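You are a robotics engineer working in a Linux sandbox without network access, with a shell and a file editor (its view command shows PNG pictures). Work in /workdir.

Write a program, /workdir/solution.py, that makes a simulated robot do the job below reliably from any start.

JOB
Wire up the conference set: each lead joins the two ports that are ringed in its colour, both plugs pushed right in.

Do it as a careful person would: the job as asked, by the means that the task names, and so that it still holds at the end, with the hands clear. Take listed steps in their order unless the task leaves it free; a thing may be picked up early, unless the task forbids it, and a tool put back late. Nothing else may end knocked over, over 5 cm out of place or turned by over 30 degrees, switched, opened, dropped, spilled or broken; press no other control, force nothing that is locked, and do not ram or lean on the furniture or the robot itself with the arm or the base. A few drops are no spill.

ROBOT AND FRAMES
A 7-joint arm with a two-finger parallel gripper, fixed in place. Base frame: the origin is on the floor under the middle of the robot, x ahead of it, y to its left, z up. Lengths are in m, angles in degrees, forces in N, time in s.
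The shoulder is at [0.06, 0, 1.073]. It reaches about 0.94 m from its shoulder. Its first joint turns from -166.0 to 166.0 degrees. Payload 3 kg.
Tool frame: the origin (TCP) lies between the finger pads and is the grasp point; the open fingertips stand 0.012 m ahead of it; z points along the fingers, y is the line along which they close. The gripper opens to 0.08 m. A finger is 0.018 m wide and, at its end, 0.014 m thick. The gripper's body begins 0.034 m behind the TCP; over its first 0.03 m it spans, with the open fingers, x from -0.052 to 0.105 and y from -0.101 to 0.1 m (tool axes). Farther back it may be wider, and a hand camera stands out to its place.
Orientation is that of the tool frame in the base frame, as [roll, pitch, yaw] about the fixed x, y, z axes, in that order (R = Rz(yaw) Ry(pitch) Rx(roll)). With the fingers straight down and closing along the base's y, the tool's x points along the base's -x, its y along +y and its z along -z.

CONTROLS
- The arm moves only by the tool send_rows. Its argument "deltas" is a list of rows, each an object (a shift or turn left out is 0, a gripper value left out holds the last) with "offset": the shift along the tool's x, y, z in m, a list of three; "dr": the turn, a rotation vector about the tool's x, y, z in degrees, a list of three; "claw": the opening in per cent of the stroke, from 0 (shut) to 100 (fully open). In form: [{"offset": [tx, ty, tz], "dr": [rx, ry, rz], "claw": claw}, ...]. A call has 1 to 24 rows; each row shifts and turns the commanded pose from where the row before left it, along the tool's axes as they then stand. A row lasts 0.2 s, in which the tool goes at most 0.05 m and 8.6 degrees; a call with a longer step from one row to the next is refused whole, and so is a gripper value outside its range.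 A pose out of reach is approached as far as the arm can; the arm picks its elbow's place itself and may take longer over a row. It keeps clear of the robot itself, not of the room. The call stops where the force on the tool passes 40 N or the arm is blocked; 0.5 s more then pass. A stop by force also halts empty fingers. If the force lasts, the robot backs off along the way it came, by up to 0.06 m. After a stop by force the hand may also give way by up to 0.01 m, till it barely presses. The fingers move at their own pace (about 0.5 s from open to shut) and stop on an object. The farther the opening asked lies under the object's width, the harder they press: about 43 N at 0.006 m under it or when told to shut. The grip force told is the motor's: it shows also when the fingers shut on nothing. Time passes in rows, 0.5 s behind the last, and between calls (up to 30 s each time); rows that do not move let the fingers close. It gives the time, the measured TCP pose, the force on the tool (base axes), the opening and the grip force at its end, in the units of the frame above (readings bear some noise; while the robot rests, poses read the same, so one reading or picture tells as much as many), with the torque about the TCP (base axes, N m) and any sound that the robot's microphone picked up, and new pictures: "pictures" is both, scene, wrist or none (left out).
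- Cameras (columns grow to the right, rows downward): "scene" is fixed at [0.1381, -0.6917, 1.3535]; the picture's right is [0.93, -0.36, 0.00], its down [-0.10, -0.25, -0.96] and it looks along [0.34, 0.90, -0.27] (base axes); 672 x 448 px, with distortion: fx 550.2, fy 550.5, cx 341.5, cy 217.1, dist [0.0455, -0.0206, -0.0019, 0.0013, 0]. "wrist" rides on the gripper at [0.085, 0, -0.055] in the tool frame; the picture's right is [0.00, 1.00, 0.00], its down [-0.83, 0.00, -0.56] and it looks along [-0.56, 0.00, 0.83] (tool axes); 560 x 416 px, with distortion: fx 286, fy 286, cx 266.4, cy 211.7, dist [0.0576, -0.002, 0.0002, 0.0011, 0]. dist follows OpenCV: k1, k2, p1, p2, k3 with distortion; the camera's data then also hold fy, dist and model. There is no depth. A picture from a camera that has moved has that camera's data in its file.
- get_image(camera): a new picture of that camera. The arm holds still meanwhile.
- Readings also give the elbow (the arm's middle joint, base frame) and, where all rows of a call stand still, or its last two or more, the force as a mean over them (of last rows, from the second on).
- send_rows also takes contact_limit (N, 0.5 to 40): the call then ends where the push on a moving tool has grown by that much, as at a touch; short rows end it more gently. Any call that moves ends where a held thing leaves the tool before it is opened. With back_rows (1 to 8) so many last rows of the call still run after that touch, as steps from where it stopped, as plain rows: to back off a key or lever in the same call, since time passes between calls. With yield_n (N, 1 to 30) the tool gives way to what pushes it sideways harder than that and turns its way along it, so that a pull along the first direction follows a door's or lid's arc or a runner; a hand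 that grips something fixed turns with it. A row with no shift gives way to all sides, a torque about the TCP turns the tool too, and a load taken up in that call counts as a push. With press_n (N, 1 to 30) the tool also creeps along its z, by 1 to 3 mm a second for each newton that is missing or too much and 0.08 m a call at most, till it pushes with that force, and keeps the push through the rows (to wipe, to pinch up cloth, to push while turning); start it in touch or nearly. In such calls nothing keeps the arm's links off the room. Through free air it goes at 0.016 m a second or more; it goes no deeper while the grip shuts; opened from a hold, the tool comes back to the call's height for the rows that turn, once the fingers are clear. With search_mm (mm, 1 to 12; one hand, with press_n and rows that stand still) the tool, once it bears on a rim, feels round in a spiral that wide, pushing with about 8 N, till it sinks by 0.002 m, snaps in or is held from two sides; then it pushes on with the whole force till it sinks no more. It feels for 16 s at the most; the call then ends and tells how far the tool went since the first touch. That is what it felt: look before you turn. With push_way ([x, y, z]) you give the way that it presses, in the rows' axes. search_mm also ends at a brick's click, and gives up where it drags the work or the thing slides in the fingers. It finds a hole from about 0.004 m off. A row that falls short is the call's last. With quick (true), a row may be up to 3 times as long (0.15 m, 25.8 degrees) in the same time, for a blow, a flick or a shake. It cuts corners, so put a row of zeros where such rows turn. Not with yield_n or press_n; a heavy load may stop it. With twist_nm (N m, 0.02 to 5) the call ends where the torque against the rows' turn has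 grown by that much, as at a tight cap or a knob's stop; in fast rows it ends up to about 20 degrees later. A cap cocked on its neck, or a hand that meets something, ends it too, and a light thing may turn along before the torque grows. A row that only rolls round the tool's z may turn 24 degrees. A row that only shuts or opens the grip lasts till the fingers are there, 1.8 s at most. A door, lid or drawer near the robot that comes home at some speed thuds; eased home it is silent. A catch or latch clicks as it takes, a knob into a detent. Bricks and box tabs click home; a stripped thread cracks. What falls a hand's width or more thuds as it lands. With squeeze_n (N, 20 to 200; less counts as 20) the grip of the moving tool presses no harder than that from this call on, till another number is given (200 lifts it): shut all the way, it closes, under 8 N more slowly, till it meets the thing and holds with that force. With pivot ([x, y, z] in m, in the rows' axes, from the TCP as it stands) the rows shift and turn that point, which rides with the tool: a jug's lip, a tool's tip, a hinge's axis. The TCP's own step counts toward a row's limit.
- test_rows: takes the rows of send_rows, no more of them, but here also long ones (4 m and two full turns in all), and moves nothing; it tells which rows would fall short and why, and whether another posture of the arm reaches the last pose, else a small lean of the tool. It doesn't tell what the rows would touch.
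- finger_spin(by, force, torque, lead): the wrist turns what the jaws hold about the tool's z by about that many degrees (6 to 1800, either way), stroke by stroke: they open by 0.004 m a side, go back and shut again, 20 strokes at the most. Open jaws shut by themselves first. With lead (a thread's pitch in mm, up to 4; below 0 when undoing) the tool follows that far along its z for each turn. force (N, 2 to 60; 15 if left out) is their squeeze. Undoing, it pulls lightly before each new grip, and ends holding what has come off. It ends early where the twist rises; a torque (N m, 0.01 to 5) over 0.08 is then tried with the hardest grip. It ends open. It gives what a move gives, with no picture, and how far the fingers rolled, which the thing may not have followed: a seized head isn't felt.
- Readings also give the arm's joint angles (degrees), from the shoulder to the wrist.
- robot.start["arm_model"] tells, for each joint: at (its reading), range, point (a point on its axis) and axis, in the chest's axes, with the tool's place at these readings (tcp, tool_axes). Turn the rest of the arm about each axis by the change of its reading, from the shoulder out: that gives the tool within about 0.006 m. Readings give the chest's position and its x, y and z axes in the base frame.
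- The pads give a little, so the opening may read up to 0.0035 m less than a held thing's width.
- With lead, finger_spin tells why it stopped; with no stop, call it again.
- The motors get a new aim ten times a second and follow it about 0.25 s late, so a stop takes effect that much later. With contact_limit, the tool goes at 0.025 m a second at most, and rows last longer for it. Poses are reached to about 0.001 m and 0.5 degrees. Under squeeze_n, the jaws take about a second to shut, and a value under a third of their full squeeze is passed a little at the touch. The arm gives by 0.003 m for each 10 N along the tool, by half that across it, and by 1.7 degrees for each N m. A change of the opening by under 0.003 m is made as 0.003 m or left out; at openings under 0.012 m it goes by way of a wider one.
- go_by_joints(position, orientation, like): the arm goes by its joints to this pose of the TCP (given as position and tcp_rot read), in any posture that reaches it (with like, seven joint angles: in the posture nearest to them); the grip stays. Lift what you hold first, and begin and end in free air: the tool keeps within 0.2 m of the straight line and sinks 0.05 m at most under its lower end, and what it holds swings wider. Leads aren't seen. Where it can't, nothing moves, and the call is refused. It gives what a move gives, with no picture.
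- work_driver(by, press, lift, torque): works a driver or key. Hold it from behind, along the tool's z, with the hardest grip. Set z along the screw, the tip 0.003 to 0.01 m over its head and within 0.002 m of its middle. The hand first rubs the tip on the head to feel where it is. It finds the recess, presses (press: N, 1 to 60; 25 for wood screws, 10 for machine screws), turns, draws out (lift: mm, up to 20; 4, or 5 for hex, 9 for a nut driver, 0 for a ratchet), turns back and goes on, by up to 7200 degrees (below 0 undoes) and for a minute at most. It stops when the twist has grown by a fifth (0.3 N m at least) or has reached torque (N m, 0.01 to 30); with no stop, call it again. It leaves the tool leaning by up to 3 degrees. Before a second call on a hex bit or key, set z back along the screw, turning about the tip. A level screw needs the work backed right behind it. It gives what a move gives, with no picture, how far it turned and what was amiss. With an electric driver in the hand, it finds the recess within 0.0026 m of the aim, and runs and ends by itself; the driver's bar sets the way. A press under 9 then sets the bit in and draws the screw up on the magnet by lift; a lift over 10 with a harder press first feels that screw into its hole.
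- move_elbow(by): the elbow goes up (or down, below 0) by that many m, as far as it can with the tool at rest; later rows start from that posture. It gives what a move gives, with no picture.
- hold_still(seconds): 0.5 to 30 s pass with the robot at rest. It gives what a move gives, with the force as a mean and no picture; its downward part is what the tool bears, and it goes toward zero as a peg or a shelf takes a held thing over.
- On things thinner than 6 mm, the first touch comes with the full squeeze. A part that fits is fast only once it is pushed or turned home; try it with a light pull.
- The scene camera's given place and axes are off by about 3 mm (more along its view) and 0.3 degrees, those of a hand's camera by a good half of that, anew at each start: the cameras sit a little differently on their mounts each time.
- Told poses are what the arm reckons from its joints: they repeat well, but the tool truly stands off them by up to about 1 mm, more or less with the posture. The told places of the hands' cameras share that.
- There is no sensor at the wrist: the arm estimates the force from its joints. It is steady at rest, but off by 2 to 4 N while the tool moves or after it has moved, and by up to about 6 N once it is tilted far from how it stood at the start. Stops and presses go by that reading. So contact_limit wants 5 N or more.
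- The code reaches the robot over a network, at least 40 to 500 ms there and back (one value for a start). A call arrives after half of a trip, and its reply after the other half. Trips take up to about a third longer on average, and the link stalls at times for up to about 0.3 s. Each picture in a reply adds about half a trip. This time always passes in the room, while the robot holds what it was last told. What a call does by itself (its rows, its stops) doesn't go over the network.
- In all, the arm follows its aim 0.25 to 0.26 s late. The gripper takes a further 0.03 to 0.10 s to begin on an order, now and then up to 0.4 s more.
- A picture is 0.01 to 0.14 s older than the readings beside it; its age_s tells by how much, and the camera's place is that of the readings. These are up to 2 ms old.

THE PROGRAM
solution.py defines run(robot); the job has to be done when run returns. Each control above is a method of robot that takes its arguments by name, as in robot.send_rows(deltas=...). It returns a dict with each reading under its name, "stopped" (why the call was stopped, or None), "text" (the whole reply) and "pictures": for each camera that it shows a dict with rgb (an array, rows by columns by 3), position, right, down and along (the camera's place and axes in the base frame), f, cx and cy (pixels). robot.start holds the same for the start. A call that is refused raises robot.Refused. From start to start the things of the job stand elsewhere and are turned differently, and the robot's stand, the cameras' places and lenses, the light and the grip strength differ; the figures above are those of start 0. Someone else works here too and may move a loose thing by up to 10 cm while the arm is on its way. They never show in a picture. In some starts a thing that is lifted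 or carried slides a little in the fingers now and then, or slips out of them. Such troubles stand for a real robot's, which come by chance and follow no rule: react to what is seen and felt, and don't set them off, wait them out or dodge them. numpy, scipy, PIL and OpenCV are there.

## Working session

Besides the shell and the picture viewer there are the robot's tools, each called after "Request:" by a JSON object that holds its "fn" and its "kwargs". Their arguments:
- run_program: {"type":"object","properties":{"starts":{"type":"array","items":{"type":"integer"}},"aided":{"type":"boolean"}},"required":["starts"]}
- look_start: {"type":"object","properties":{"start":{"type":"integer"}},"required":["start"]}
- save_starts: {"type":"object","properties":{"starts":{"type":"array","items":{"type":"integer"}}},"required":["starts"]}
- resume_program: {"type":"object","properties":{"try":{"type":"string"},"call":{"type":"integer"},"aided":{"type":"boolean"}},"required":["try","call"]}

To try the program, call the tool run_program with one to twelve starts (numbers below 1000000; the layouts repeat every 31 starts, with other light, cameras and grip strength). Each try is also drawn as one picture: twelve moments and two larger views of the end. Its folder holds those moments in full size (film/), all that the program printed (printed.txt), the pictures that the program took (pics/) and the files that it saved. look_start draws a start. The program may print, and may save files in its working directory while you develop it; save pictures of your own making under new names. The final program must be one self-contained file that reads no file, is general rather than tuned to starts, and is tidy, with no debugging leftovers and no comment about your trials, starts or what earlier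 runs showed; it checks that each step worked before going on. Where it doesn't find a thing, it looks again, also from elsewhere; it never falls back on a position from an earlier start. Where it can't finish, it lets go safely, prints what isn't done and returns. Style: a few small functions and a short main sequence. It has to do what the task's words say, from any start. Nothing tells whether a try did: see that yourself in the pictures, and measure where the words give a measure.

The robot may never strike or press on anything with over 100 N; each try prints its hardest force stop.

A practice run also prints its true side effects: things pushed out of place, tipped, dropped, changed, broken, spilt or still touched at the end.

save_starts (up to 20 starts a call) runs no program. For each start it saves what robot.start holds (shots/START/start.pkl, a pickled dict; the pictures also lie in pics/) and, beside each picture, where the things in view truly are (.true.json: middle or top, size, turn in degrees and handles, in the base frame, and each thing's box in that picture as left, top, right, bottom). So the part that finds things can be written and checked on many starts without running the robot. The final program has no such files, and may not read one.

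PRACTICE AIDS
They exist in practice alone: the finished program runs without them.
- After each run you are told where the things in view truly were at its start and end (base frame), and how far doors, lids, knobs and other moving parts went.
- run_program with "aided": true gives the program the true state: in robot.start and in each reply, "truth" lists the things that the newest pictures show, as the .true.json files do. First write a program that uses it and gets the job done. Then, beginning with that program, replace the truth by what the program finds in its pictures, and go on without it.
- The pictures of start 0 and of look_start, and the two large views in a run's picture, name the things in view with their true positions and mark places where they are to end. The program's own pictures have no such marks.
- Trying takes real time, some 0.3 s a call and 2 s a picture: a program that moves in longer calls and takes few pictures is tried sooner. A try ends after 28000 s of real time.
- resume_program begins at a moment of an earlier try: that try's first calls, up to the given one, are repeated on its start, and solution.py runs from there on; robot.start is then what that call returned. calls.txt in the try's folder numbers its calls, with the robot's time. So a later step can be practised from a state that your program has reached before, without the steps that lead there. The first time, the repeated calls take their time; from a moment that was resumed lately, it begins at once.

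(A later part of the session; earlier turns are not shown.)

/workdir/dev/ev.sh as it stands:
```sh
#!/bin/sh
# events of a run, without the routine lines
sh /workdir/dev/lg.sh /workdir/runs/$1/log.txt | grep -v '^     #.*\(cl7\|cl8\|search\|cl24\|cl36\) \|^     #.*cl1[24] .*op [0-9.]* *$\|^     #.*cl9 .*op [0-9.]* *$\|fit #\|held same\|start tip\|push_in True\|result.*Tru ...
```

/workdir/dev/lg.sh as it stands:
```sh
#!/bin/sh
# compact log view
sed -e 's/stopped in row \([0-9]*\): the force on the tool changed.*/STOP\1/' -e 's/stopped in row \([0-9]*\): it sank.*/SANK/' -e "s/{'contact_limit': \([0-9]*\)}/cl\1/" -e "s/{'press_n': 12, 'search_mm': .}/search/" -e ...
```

View /workdir/viz/a.png

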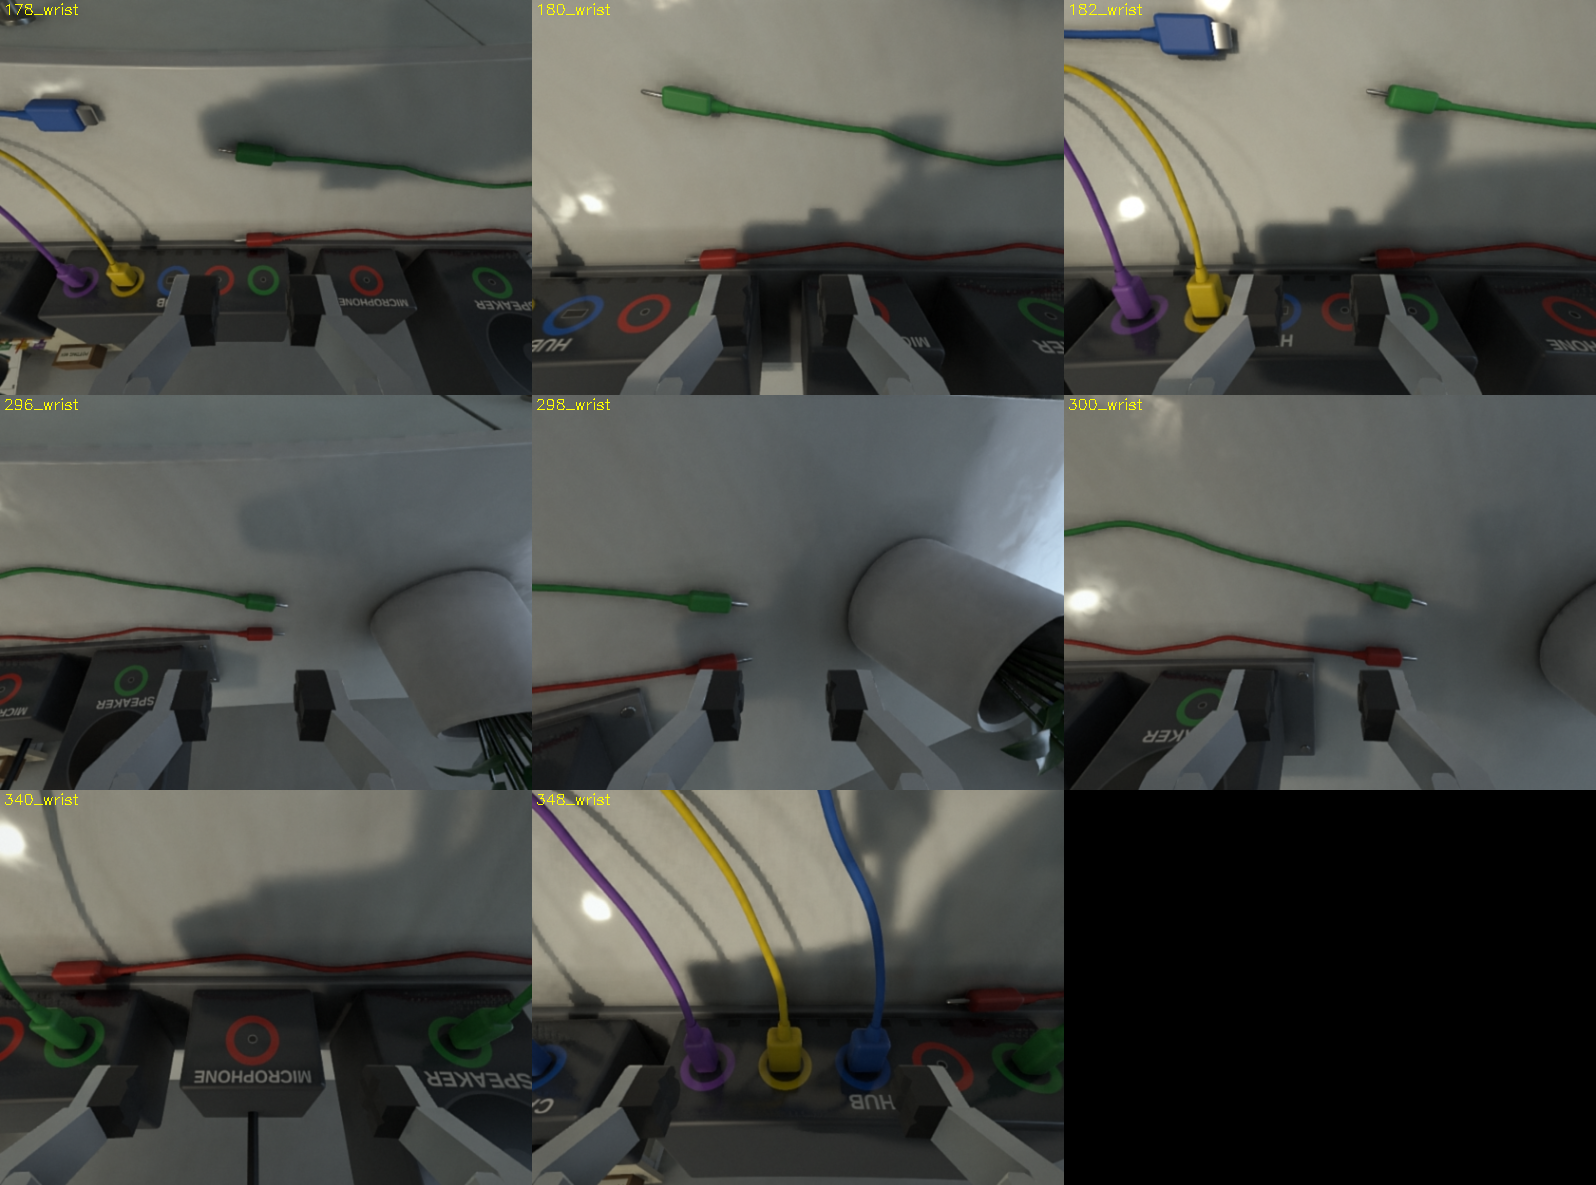

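```bash
cd /workdir; for s in 19 21 25 20; do echo "#### $s"; sh dev/ev.sh 015_start$s | awk '/== connect/{if(p)printf "%s",b; b="";p=0} {b=b $0 "\n"} /False|NONE|stopped|STOP|LIMIT|FIRST/{if($0!~/result/)p=1} END{if(p)printf "%s",b}' | grep -v 'seated.*purple' | head -60; done
```

```text
#### 19
== connect the purple port of its device 2.5  #78 t126
  found #86 (101.3 -35.3) [-87.7] 
  grasp None
  nudge cost 1.33 hook tilt 30 at (97.3 -25.2 19.9) by (0.0 -86.6 0.0) plan 2
     #90 cl9 (97.5 -97.6 20.9) F [2.8 0.1 1.1] op 0.0  STOP14
  found #98 (95.3 -117.0) [-104.7] 
  grasp cost 0.34 open 25 at (86.6 -115.6 17.8) [27.0 4.0 -104.7]
  pick_up True op 12.1 plan 3
  push_in False tip (1.3 2.6 1.1) set()
  push_in False tip (1.1 2.5 1.0) set()
  push_in False tip (1.0 2.8 1.0) set()
  found #147 (102.0 -112.7) [-41.4] 
  grasp cost 0.27 open 25 at (96.2 -119.2 17.8) [27.0 0.0 -41.4]
  pick_up True op 12.0 plan 4
    held NONE 
  found #170 (102.2 -114.0 8.4) [-5.0 0.0 -24.2] 
  grasp cost 0.09 open 25 at (99.3 -120.5 18.8) [22.0 0.0 -24.2]
  pick_up True op 12.0 plan 5
== connect the red port of the hub 2.5 FIRST #195 t362
  CLEAR purple (-219.0 -59.0 8.4)
  nudge cost 0.87 hook tilt 20 at (-215.4 -38.5 19.4) by (0.0 -50.2 0.0) plan 6
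  CLEAR purple (-206.1 -97.3 9.0)
  nudge cost 1.56 drag tilt 0 at (-206.1 -97.3 27.5) by (-16.5 -3.0 0.0) plan 7
     #217 {'press_n': 6} (-222.4 -99.4 24.7) F [4.1 1.0 4.7] op 0.0   
  CLEAR purple (-209.6 -96.7 8.0)
  nudge cost 1.66 drag tilt 0 at (-209.6 -96.7 26.5) by (-16.5 -3.6 0.0) plan 8
     #229 {'press_n': 6} (-224.9 -98.9 24.6) F [3.9 2.6 6.9] op 0.0   
  found #241 (-157.3 -84.5) [-59.6] 
  grasp cost 2.53 open 18 at (-163.3 -90.0 18.9) [22.0 8.0 -59.6]
  nudge cost 1.80 hook tilt 20 at (-164.2 -62.9 19.4) by (0.0 -28.3 0.0) plan 9
  found #253 (-150.0 -103.3) [-76.0] 
  grasp cost 1.97 open 18 at (-149.6 -103.9 16.4) [10.0 4.0 -76.0]
  pick_up True op 12.0 plan 10
    held CORRECTED 
  found #273 (-204.7 -115.7) [98.0] 
  grasp cost 1.83 open 18 at (-191.7 -113.9 19.0) [22.0 -0.0 98.0]
  pick_up True op 12.0 plan 11
  push_in False tip (1.3 6.1 2.7) set()
  push_in False tip (2.2 8.5 7.1) set()
    held CORRECTED 
  push_in False tip (1.5 8.7 2.2) set()
  found #318 (-200.4 -114.3) [72.8] 
  grasp None
  nudge cost 1.99 drag tilt 0 at (-200.4 -114.3 25.0) by (16.5 0.0 0.0) plan 12
     #322 {'press_n': 6} (-184.9 -114.2 24.6) F [-2.6 1.9 5.2] op 0.0   
  found #330 (-191.0 -112.8) [67.5] 
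  grasp cost 0.69 open 18 at (-186.9 -115.3 16.4) [10.0 -4.0 67.5]
  pick_up True op 12.2 plan 13
== connect the blue port of its device 2.5  #375 t726
  found #383 (270.6 -156.3) [-89.7] 
  grasp cost 0.09 open 31 at (257.7 -156.4 16.0) [22.0 -0.0 -89.7]
  pick_up True op 17.9 plan 15
  push_in False tip (1.8 4.9 4.7) set()
    held CORRECTED 
#### 21
== connect the yellow port of the hub 2.5  #38 t46
  found #54 (-142.8 -98.5) [89.9] 
  grasp None
  nudge cost 2.00 drag tilt 0 at (-142.8 -98.5 25.0) by (-49.5 -25.9 0.0) plan 0
     #58 {'press_n': 6} (-190.5 -123.7 24.8) F [3.2 -0.2 4.7] op 0.0   
  found #66 (-176.7 -116.4) [92.1] 
  grasp cost 0.29 open 27 at (-172.2 -116.2 14.9) [10.0 0.0 92.1]
  pick_up True op 18.0 plan 1
     #72 cl14 (-171.8 -116.7 43.5) F [-0.7 -2.0 -1.9] op 0.0  stopped in row 2: the held thing left the tool; the commanded pose is now the measured o
  found #84 (-177.1 -118.2) [92.5] 
  grasp cost 0.49 open 27 at (-177.7 -118.2 14.9) [10.0 0.0 92.5]
  pick_up True op 18.0 plan 2
== connect the purple port of its device 2.5  #98 t151
  found #106 (186.5 -56.0) [-88.2] 
  grasp None
  nudge cost 0.87 hook tilt 20 at (182.5 -39.9 19.4) by (0.0 -47.4 0.0) plan 3
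  found #118 (183.0 -104.8) [-102.4] 
  grasp None
  nudge cost 0.46 hook tilt 20 at (175.2 -86.4 19.4) by (0.0 -21.0 0.0) plan 4
     #122 cl9 (175.6 -104.9 19.5) F [0.6 -0.7 -0.8] op 0.0  STOP4
  found #130 (181.2 -122.6) [-99.2] 
  grasp cost 0.27 open 25 at (172.5 -121.2 17.8) [27.0 0.0 -99.2]
  pick_up True op 12.1 plan 5
== connect the green port of its device 2.5  #321 t605
  found #329 (-564.8 -156.5) [87.2] 
  grasp cost 0.09 open 25 at (-549.9 -157.2 16.3) [27.0 0.0 87.2]
  pick_up True op 12.1 plan 14
    held CORRECTED 
  push_in False tip (0.4 7.7 1.5) set()
  seated the blue port of its device (-0.3 -3.0 0.1) CHANGED
  push_in False tip (0.1 5.8 0.5) set()
  seated the blue port of its device (-0.2 -3.0 0.1) CHANGED
  push_in False tip (0.1 6.7 0.6) set()
#### 25
== connect the purple port of its device 2.5  #81 t138
  CLEAR yellow (371.9 -88.9)
  nudge cost 1.08 hook tilt 20 at (368.0 -67.1 19.4) by (-15.0 -40.1 0.0) plan 2
  found #101 (218.0 -42.5) [-89.1] 
  grasp None
  nudge cost 1.06 hook tilt 30 at (210.0 -29.1 19.9) by (0.0 -82.7 0.0) plan 3
     #105 cl9 (209.5 -86.4 20.8) F [1.6 -2.5 -0.7] op 0.0  STOP11
  found #113 (212.0 -104.6) [-105.1] 
  grasp cost 0.79 open 21 at (206.7 -104.8 17.8) [10.0 8.0 -105.1]
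  pick_up True op 12.3 plan 4
== connect the green port of the hub 2.5  #203 t370
  found #211 (-78.0 -183.3) [-115.6] 
  grasp cost 0.09 open 25 at (-82.0 -181.3 14.9) [10.0 0.0 -115.6]
  pick_up False op 24.8 plan 9
  found #219 (-78.1 -183.0) [-115.6] 
  grasp cost 0.09 open 25 at (-82.1 -181.1 14.9) [10.0 0.0 -115.6]
  pick_up False op 24.8 plan 10
  found #227 (-78.1 -183.1) [-115.6] 
  grasp cost 0.09 open 25 at (-82.2 -181.1 14.9) [10.0 0.0 -115.6]
  pick_up False op 24.8 plan 11
  found #235 (-78.0 -183.1) [-115.5] 
  grasp cost 0.09 open 25 at (-82.1 -181.1 14.9) [10.0 0.0 -115.5]
  pick_up False op 24.8 plan 12
  found #243 (-77.8 -183.0) [-115.5] 
  grasp cost 0.09 open 25 at (-81.9 -181.1 14.9) [10.0 0.0 -115.5]
  pick_up False op 24.8 plan 13
  found #251 (-78.1 -183.1) [-115.5] 
  grasp cost 0.09 open 25 at (-82.1 -181.1 14.9) [10.0 0.0 -115.5]
  pick_up False op 24.8 plan 14
== result the green port of the hub False
== connect the green port of its device 2.5  #381 t729
  found #389 (-513.7 -137.8) [90.4] 
  grasp cost 0.09 open 25 at (-498.7 -137.7 16.3) [27.0 0.0 90.4]
  pick_up True op 11.9 plan 22
  seated the green port of the hub None 
  push_in False tip (0.3 8.0 1.6) set()
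#### 20
== connect the purple port of the hub 2.5  #103 t180
  found #111 (-144.7 -82.1) [80.9] 
  grasp None
  nudge cost 0.55 hook tilt 20 at (-140.7 -64.4 19.4) by (0.0 -45.4 0.0) plan 3
     #115 cl9 (-141.0 -87.8 20.0) F [0.3 -0.9 2.1] op 0.0  STOP6
  found #123 (-142.5 -103.6) [90.2] 
  grasp cost 0.34 open 25 at (-137.7 -104.3 16.4) [10.0 -4.0 90.2]
  pick_up True op 12.0 plan 4
== connect the blue port of its device 2.5  #202 t362
  found #210 (314.3 -141.8) [-86.3] 
  grasp cost 1.31 open 24 at (301.5 -142.6 16.0) [22.0 0.0 -86.3]
  pick_up False op 25.0 plan 8
  found #221 (314.3 -141.8) [-86.3] 
  grasp cost 1.48 open 24 at (301.5 -142.6 16.0) [22.0 0.0 -86.3]
  nudge cost 0.47 hook tilt 20 at (314.3 -122.1 19.4) by (0.0 -29.0 0.0) plan 9
  found #233 (314.8 -168.2) [-90.8] 
  grasp cost 0.09 open 31 at (301.9 -168.1 16.0) [22.0 -0.0 -90.8]
  pick_up True op 18.0 plan 10
== connect the green port of its device 2.5  #340 t636
  found #348 (-555.7 -155.2) [81.7] 
  grasp cost 0.09 open 25 at (-540.9 -157.4 16.3) [27.0 -0.0 81.7]
  pick_up True op 12.0 plan 16
  push_in False tip (0.2 7.8 -0.7) set()
  push_in False tip (0.4 6.7 0.2) set()
== connect the purple port of the hub 4  #418 t746
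  NOT FOUND []
== result the purple port of the hub False
  push_in False tip (0.3 7.1 0.1) set()
```

```bash
cd /workdir; wc -l dev/p/*.py; cat dev/mk.sh; cat dev/p/a_core.py
```

```text
  280 dev/p/a_core.py
  178 dev/p/b_ports.py
  180 dev/p/c_leads.py
  474 dev/p/d_act.py
   19 dev/p/t_survey.py
  107 dev/p/z_dbg.py
 1238 total
cd /workdir/dev/p; cat a_core.py b_ports.py c_leads.py d_act.py z_dbg.py > /workdir/solution.py; cd /tmp; python3 -c "import sys;sys.path.insert(0,'/workdir');import solution"; date
"""Wires up the conference set: each lead joins the two ports ringed in its colour.

All work is done in the row's frame: x runs to the right along the devices, y points at them
(their faces are the plane y = 0) and z is the height over the cupboard's top.
Angles are (tilt, roll, yaw) in degrees; at zero the fingers point down and the hand faces the row.
"""
import itertools
from dataclasses import dataclass

import cv2
import numpy as np
from scipy import ndimage
from scipy.optimize import least_squares
from scipy.spatial.transform import Rotation


@dataclass(frozen=True)
class Kind:
    """What the plugs of one lead are like."""
    hue: float
    hue_span: float
    width: float
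    tip: float
    round_tip: bool


KINDS = {
    'red': Kind(2, 16, 0.013, 0.014, True),
    'yellow': Kind(50, 11, 0.019, 0.013, False),
    'green': Kind(130, 30, 0.013, 0.014, True),
    'blue': Kind(221, 16, 0.019, 0.009, False),
    'purple': Kind(272, 24, 0.013, 0.010, True),
}
LABELS = {colour: number for number, colour in enumerate(KINDS, 1)}
HIDDEN = len(LABELS) + 1
PLUG_LENGTH, PLUG_HEIGHT, EDGE_RADIUS, BOOT_LENGTH, CABLE_RADIUS = 0.030, 0.013, 0.0024, 0.010, 0.0018
RING_RADII, PORT_HEIGHT, ENTERED, SEATED_GAP = (0.0166, 0.0116), 0.048, 0.0045, 0.0025
TALL_DEVICES = {'green': (27, 0.025), 'blue': (22, 0.024), 'red': (22, 0.020)}
ROOM_BESIDE_ROW, LEAST_SLACK, NEAR_ROW = 0.23, 0.105, -0.1

RIGHT, AHEAD, UP = np.eye(3)
FACING = np.array([[0., -1., 0.], [-1., 0., 0.], [0., 0., -1.]])
FLAT_IN_HAND = np.array([[0., 1., 0.], [-1., 0., 0.], [0., 0., 1.]])
STROKE, FINGER_THICKNESS = 0.08, 0.014
FINGER_HEEL = np.array([0.009, 0., 0.012])
CAMERA_PLACE = np.array([0.085, 0., -0.055])
FREE_ROWS = 300
HAND_BOXES = np.array([
    [[-0.022, -0.101, -0.064], [0.022, 0.101, -0.034]],
    [[-0.032, -0.101, -0.100], [0.032, 0.101, -0.055]],
    [[-0.052, -0.015, -0.084], [0.000, 0.015, -0.044]],
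    [[0.066, -0.022, -0.090], [0.093, 0.022, -0.050]],
    [[0.066, -0.022, -0.090], [0.105, 0.022, -0.065]],
])
HAND_CORNERS = np.array([corner for box in HAND_BOXES for corner in itertools.product(*box.T)])
WRIST_BACK, WRIST_ASIDE, EASY_STRETCH = 0.207, 0.088, 0.703


def turned(angles):
    return Rotation.from_euler('xyz', angles, degrees=True).as_matrix()


def attitude(angles):
    return turned(angles) @ FACING


def angles_of(axes):
    return Rotation.from_matrix(axes).as_euler('xyz', degrees=True)


def norm(vectors):
    return np.linalg.norm(vectors, axis=-1)


# ---------------------------------------------------------------- pictures

def disc(radius):
    return cv2.getStructuringElement(cv2.MORPH_ELLIPSE, (2 * radius + 1,) * 2)


def colour_labels(rgb):
    """Gives each pixel the label of the lead colour that it shows, or 0."""
    sample = rgb[::4, ::4].reshape(-1, 3).astype(np.float32) + 1
    top = sample.max(1)
    grey = (top < 245) & (sample.min(1) > 0.65 * top)
    white = np.ones(3)
    if grey.any():
        sample = sample[grey & (top >= np.percentile(top[grey], 70))]
        white = np.median(sample / sample.mean(1, keepdims=True), 0)
    image = cv2.GaussianBlur((rgb / white).astype(np.float32), (0, 0), 0.6)
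    hue, saturation, value = cv2.split(cv2.cvtColor(image, cv2.COLOR_RGB2HSV))
    chroma = saturation * value
    purity = chroma / (value + 10)
    labels = np.zeros(hue.shape, np.uint8)
    around = np.ones((5, 5), np.uint8)
    for colour, kind in KINDS.items():
        own = (np.abs((hue - kind.hue + 180) % 360 - 180) < kind.hue_span) & (chroma > 5)
        purest, strongest = cv2.dilate(purity * own, around), cv2.dilate(chroma * own, around)
        floor = 0.3 if kind.hue < 90 else 0.22
        labels[own & (purest > floor) & ((chroma > 0.5 * strongest) | (purity > 0.85 * purest))] = LABELS[colour]
    return labels


class View:
    """One picture with its colour labels and its camera's place."""

    def __init__(self, picture):
        self.picture = picture
        self.labels = colour_labels(picture['rgb'])
        self.lens = np.array([[picture['f'], 0, picture['cx']],
                              [0, picture.get('fy', picture['f']), picture['cy']], [0, 0, 1]])
        self.distortion = np.array(picture.get('dist', np.zeros(5)), float)
        self.told_origin = self.origin = np.array(picture['position'], float)
        self.told_axes = self.axes = np.array([picture[key] for key in ('right', 'down', 'along')], float)

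    def place(self, origin, axes, mount):
        """Expresses the camera in the given frame, with its mount's shift and turn put right."""
        self.origin = (self.told_origin + mount[:3] @ self.told_axes - origin) @ axes
        self.axes = Rotation.from_rotvec(mount[3:]).as_matrix().T @ self.told_axes @ axes
        return self

    def depth(self, points):
        return (points - self.origin) @ self.axes[2]

    def project(self, points):
        seen = (points - self.origin) @ self.axes.T
        x, y = (np.clip(seen[..., i] / np.maximum(seen[..., 2], 1e-3), -2, 2) for i in (0, 1))
        k1, k2, p1, p2, k3 = self.distortion
        r2 = x * x + y * y
        scale = 1 + r2 * (k1 + r2 * (k2 + r2 * k3))
        bent = np.stack([x * scale + 2 * p1 * x * y + p2 * (r2 + 2 * x * x),
                         y * scale + 2 * p2 * x * y + p1 * (r2 + 2 * y * y)], -1)
        return bent * self.lens.diagonal()[:2] + self.lens[:2, 2]

    def rays(self, pixels):
        """Unit rays through the pixels, in the camera's axes."""
        flat = cv2.undistortPoints(np.reshape(pixels, (-1, 1, 2)).astype(float), self.lens, self.distortion)[:, 0]
        rays = np.c_[flat, np.ones(len(flat))]
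        return rays / norm(rays)[:, None]

    def on_plane(self, rays, axis, level):
        ways = rays @ self.axes
        return self.origin + ways * ((level - self.origin[axis]) / ways[:, axis])[:, None]

    def covered(self, label):
        """The pixels that other colours cover, with their blurred edges."""
        others = ((self.labels > 0) & (self.labels != label)).astype(np.uint8)
        return (cv2.dilate(others, disc(2)) > 0) & (self.labels != label)

    def thickness(self, label):
        """For each pixel, the angle to the edge of its patch of that colour, bridged under crossing cables."""
        own = (self.labels == label).astype(np.uint8)
        own |= self.covered(label) & cv2.morphologyEx(own, cv2.MORPH_CLOSE, disc(9))
        distance = cv2.distanceTransform(own, cv2.DIST_L2, cv2.DIST_MASK_PRECISE)
        return cv2.GaussianBlur(distance, (0, 0), 0.7) / np.float32(self.lens[0, 0])


# ---------------------------------------------------------------- the arm

class Hand:
    """The arm, its gripper and its camera, worked in the row's frame."""

    def __init__(self, robot):
        self.robot = robot
        self.reply = robot.start
        self.origin, self.axes = np.zeros(3), turned([0, 0, -90])
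        self.mount = np.zeros(6)
        self.left_bound = -np.inf
        self.sounds = set()

    @property
    def position(self):
        return (np.array(self.reply['position']) - self.origin) @ self.axes

    @property
    def rotation(self):
        return self.axes.T @ turned(self.reply['tcp_rot'])

    @property
    def angles(self):
        return angles_of(self.rotation @ FACING)

    @property
    def shoulder(self):
        start = self.robot.start
        return (np.add(start['chest position'], start['arm_model']['point'][1]) - self.origin) @ self.axes

    def reaches(self, position, angles):
        """Whether the hand stays by the row at this pose, and the arm isn't fully stretched."""
        axes = attitude(angles)
        span = position - WRIST_BACK * axes[:, 2] - self.shoulder
        stretch = np.hypot(norm(np.cross(span, axes[:, 2])) - WRIST_ASIDE, span @ axes[:, 2])
        return stretch < EASY_STRETCH and position[0] + (HAND_CORNERS @ axes[0]).min() > self.left_bound

    def within_reach(self, position, angles):
        """The place, drawn along the row towards the robot as far as the arm needs."""
        inward = np.sign(self.shoulder[0] - position[0]) * RIGHT
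        places = [position + aside * inward for aside in np.arange(0, 0.1, 0.005)]
        return next((place for place in places if self.reaches(place, angles)), places[-1])

    def poses(self, path, step):
        """The path of places and angles, cut into poses that lie one row apart."""
        poses = [(self.position, self.rotation)]
        for goal, angles in path:
            position, rotation = poses[-1]
            turn = Rotation.from_matrix(rotation.T @ attitude(angles)).as_rotvec()
            count = int(np.ceil(max(norm(goal - position) / step, np.degrees(norm(turn)) / 8, 0.5)))
            poses += [(position + part * (goal - position), rotation @ Rotation.from_rotvec(part * turn).as_matrix())
                      for part in np.arange(1, count + 1) / count]
        return poses

    def send(self, rows, **options):
        """Runs the rows and tells whether nothing stopped them."""
        self.reply = self.robot.send_rows(deltas=rows, **options)
        self.sounds |= {sound for sound in ('snap', 'pop') if sound in str(self.reply.get('heard'))}
        return not self.reply['stopped']

    def follow(self, path, step=0.04, opening=None, **options):
        """Goes along the path; tells whether it came to the end."""
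        poses = self.poses(path, step)
        rows = [{'offset': ((goal - position) @ rotation).tolist(),
                 'dr': Rotation.from_matrix(rotation.T @ axes).as_rotvec(degrees=True).tolist()}
                for (position, rotation), (goal, axes) in zip(poses, poses[1:])]
        if opening is not None:
            rows[0]['claw'] = 100 * opening / STROKE
        return all(self.send(rows[first:first + 24], **options) and norm(self.position - poses[:first + 25][-1][0]) < 0.01
                   for first in range(0, len(rows), 24))

    def shift(self, by, step=0.02, **options):
        return self.follow([(self.position + by, self.angles)], step, **options)

    def rise(self, by, step=0.02, **options):
        return self.follow([(self.within_reach(self.position + by * UP, self.angles), self.angles)], step, **options)

    def grip(self, opening):
        self.send([{'claw': 100 * opening / STROKE}])

    def is_at(self, position, angles):
        return norm(self.position - position) < 0.004 and np.abs(self.angles - angles).max() < 2

    def route(self, position, angles, height):
        """A path that rises to the height, keeps the hand off the row and within reach, and ends at the pose."""
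        first, last = np.r_[self.position, self.angles], np.r_[position, angles]
        first[2], last[2] = max(first[2], height), max(last[2], height)
        count = int(max(1, np.ceil(np.abs(last - first)[3:].max() / 16)))
        path = []
        for pose in np.linspace(first, last, count + 1):
            if pose[2] < 0.22:
                pose[1] = min(pose[1], -0.015 - (HAND_CORNERS @ attitude(pose[3:])[1]).max())
            path.append((self.within_reach(pose[:3], pose[3:]), pose[3:]))
        return path + [(np.asarray(position), angles)]

    def travel(self, position, angles, height=0.11, step=0.045, **options):
        """Goes to the pose over everything on the top; tells whether it got there."""
        for _ in range(2):
            self.follow(self.route(position, angles, height), step, **options)
            if self.reply['stopped'] or self.is_at(position, angles):
                break
        return self.is_at(position, angles)

    def look(self):
        picture = self.robot.get_image(camera='wrist')['pictures']['wrist']
        return View(picture).place(self.origin, self.axes, self.mount)

    def look_from(self, camera, tilt, yaw=0, opening=None):
        """Looks from a camera place; where that is too far, from nearer by and leaning towards it."""
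        inward = np.sign(self.shoulder[0] - camera[0])
        for aside in np.arange(0, 0.2, 0.01):
            angles = [tilt, inward * np.degrees(np.arctan2(aside, 0.2)), yaw]
            position = camera + inward * aside * RIGHT - attitude(angles) @ CAMERA_PLACE
            if self.reaches(position, angles):
                break
        self.travel(position, angles, opening=opening)
        return self.look()

    def glance(self, x):
        """A slanting look at the leads and the faces around x."""
        return self.look_from(np.array([x, -0.28, 0.17]), 16)
```

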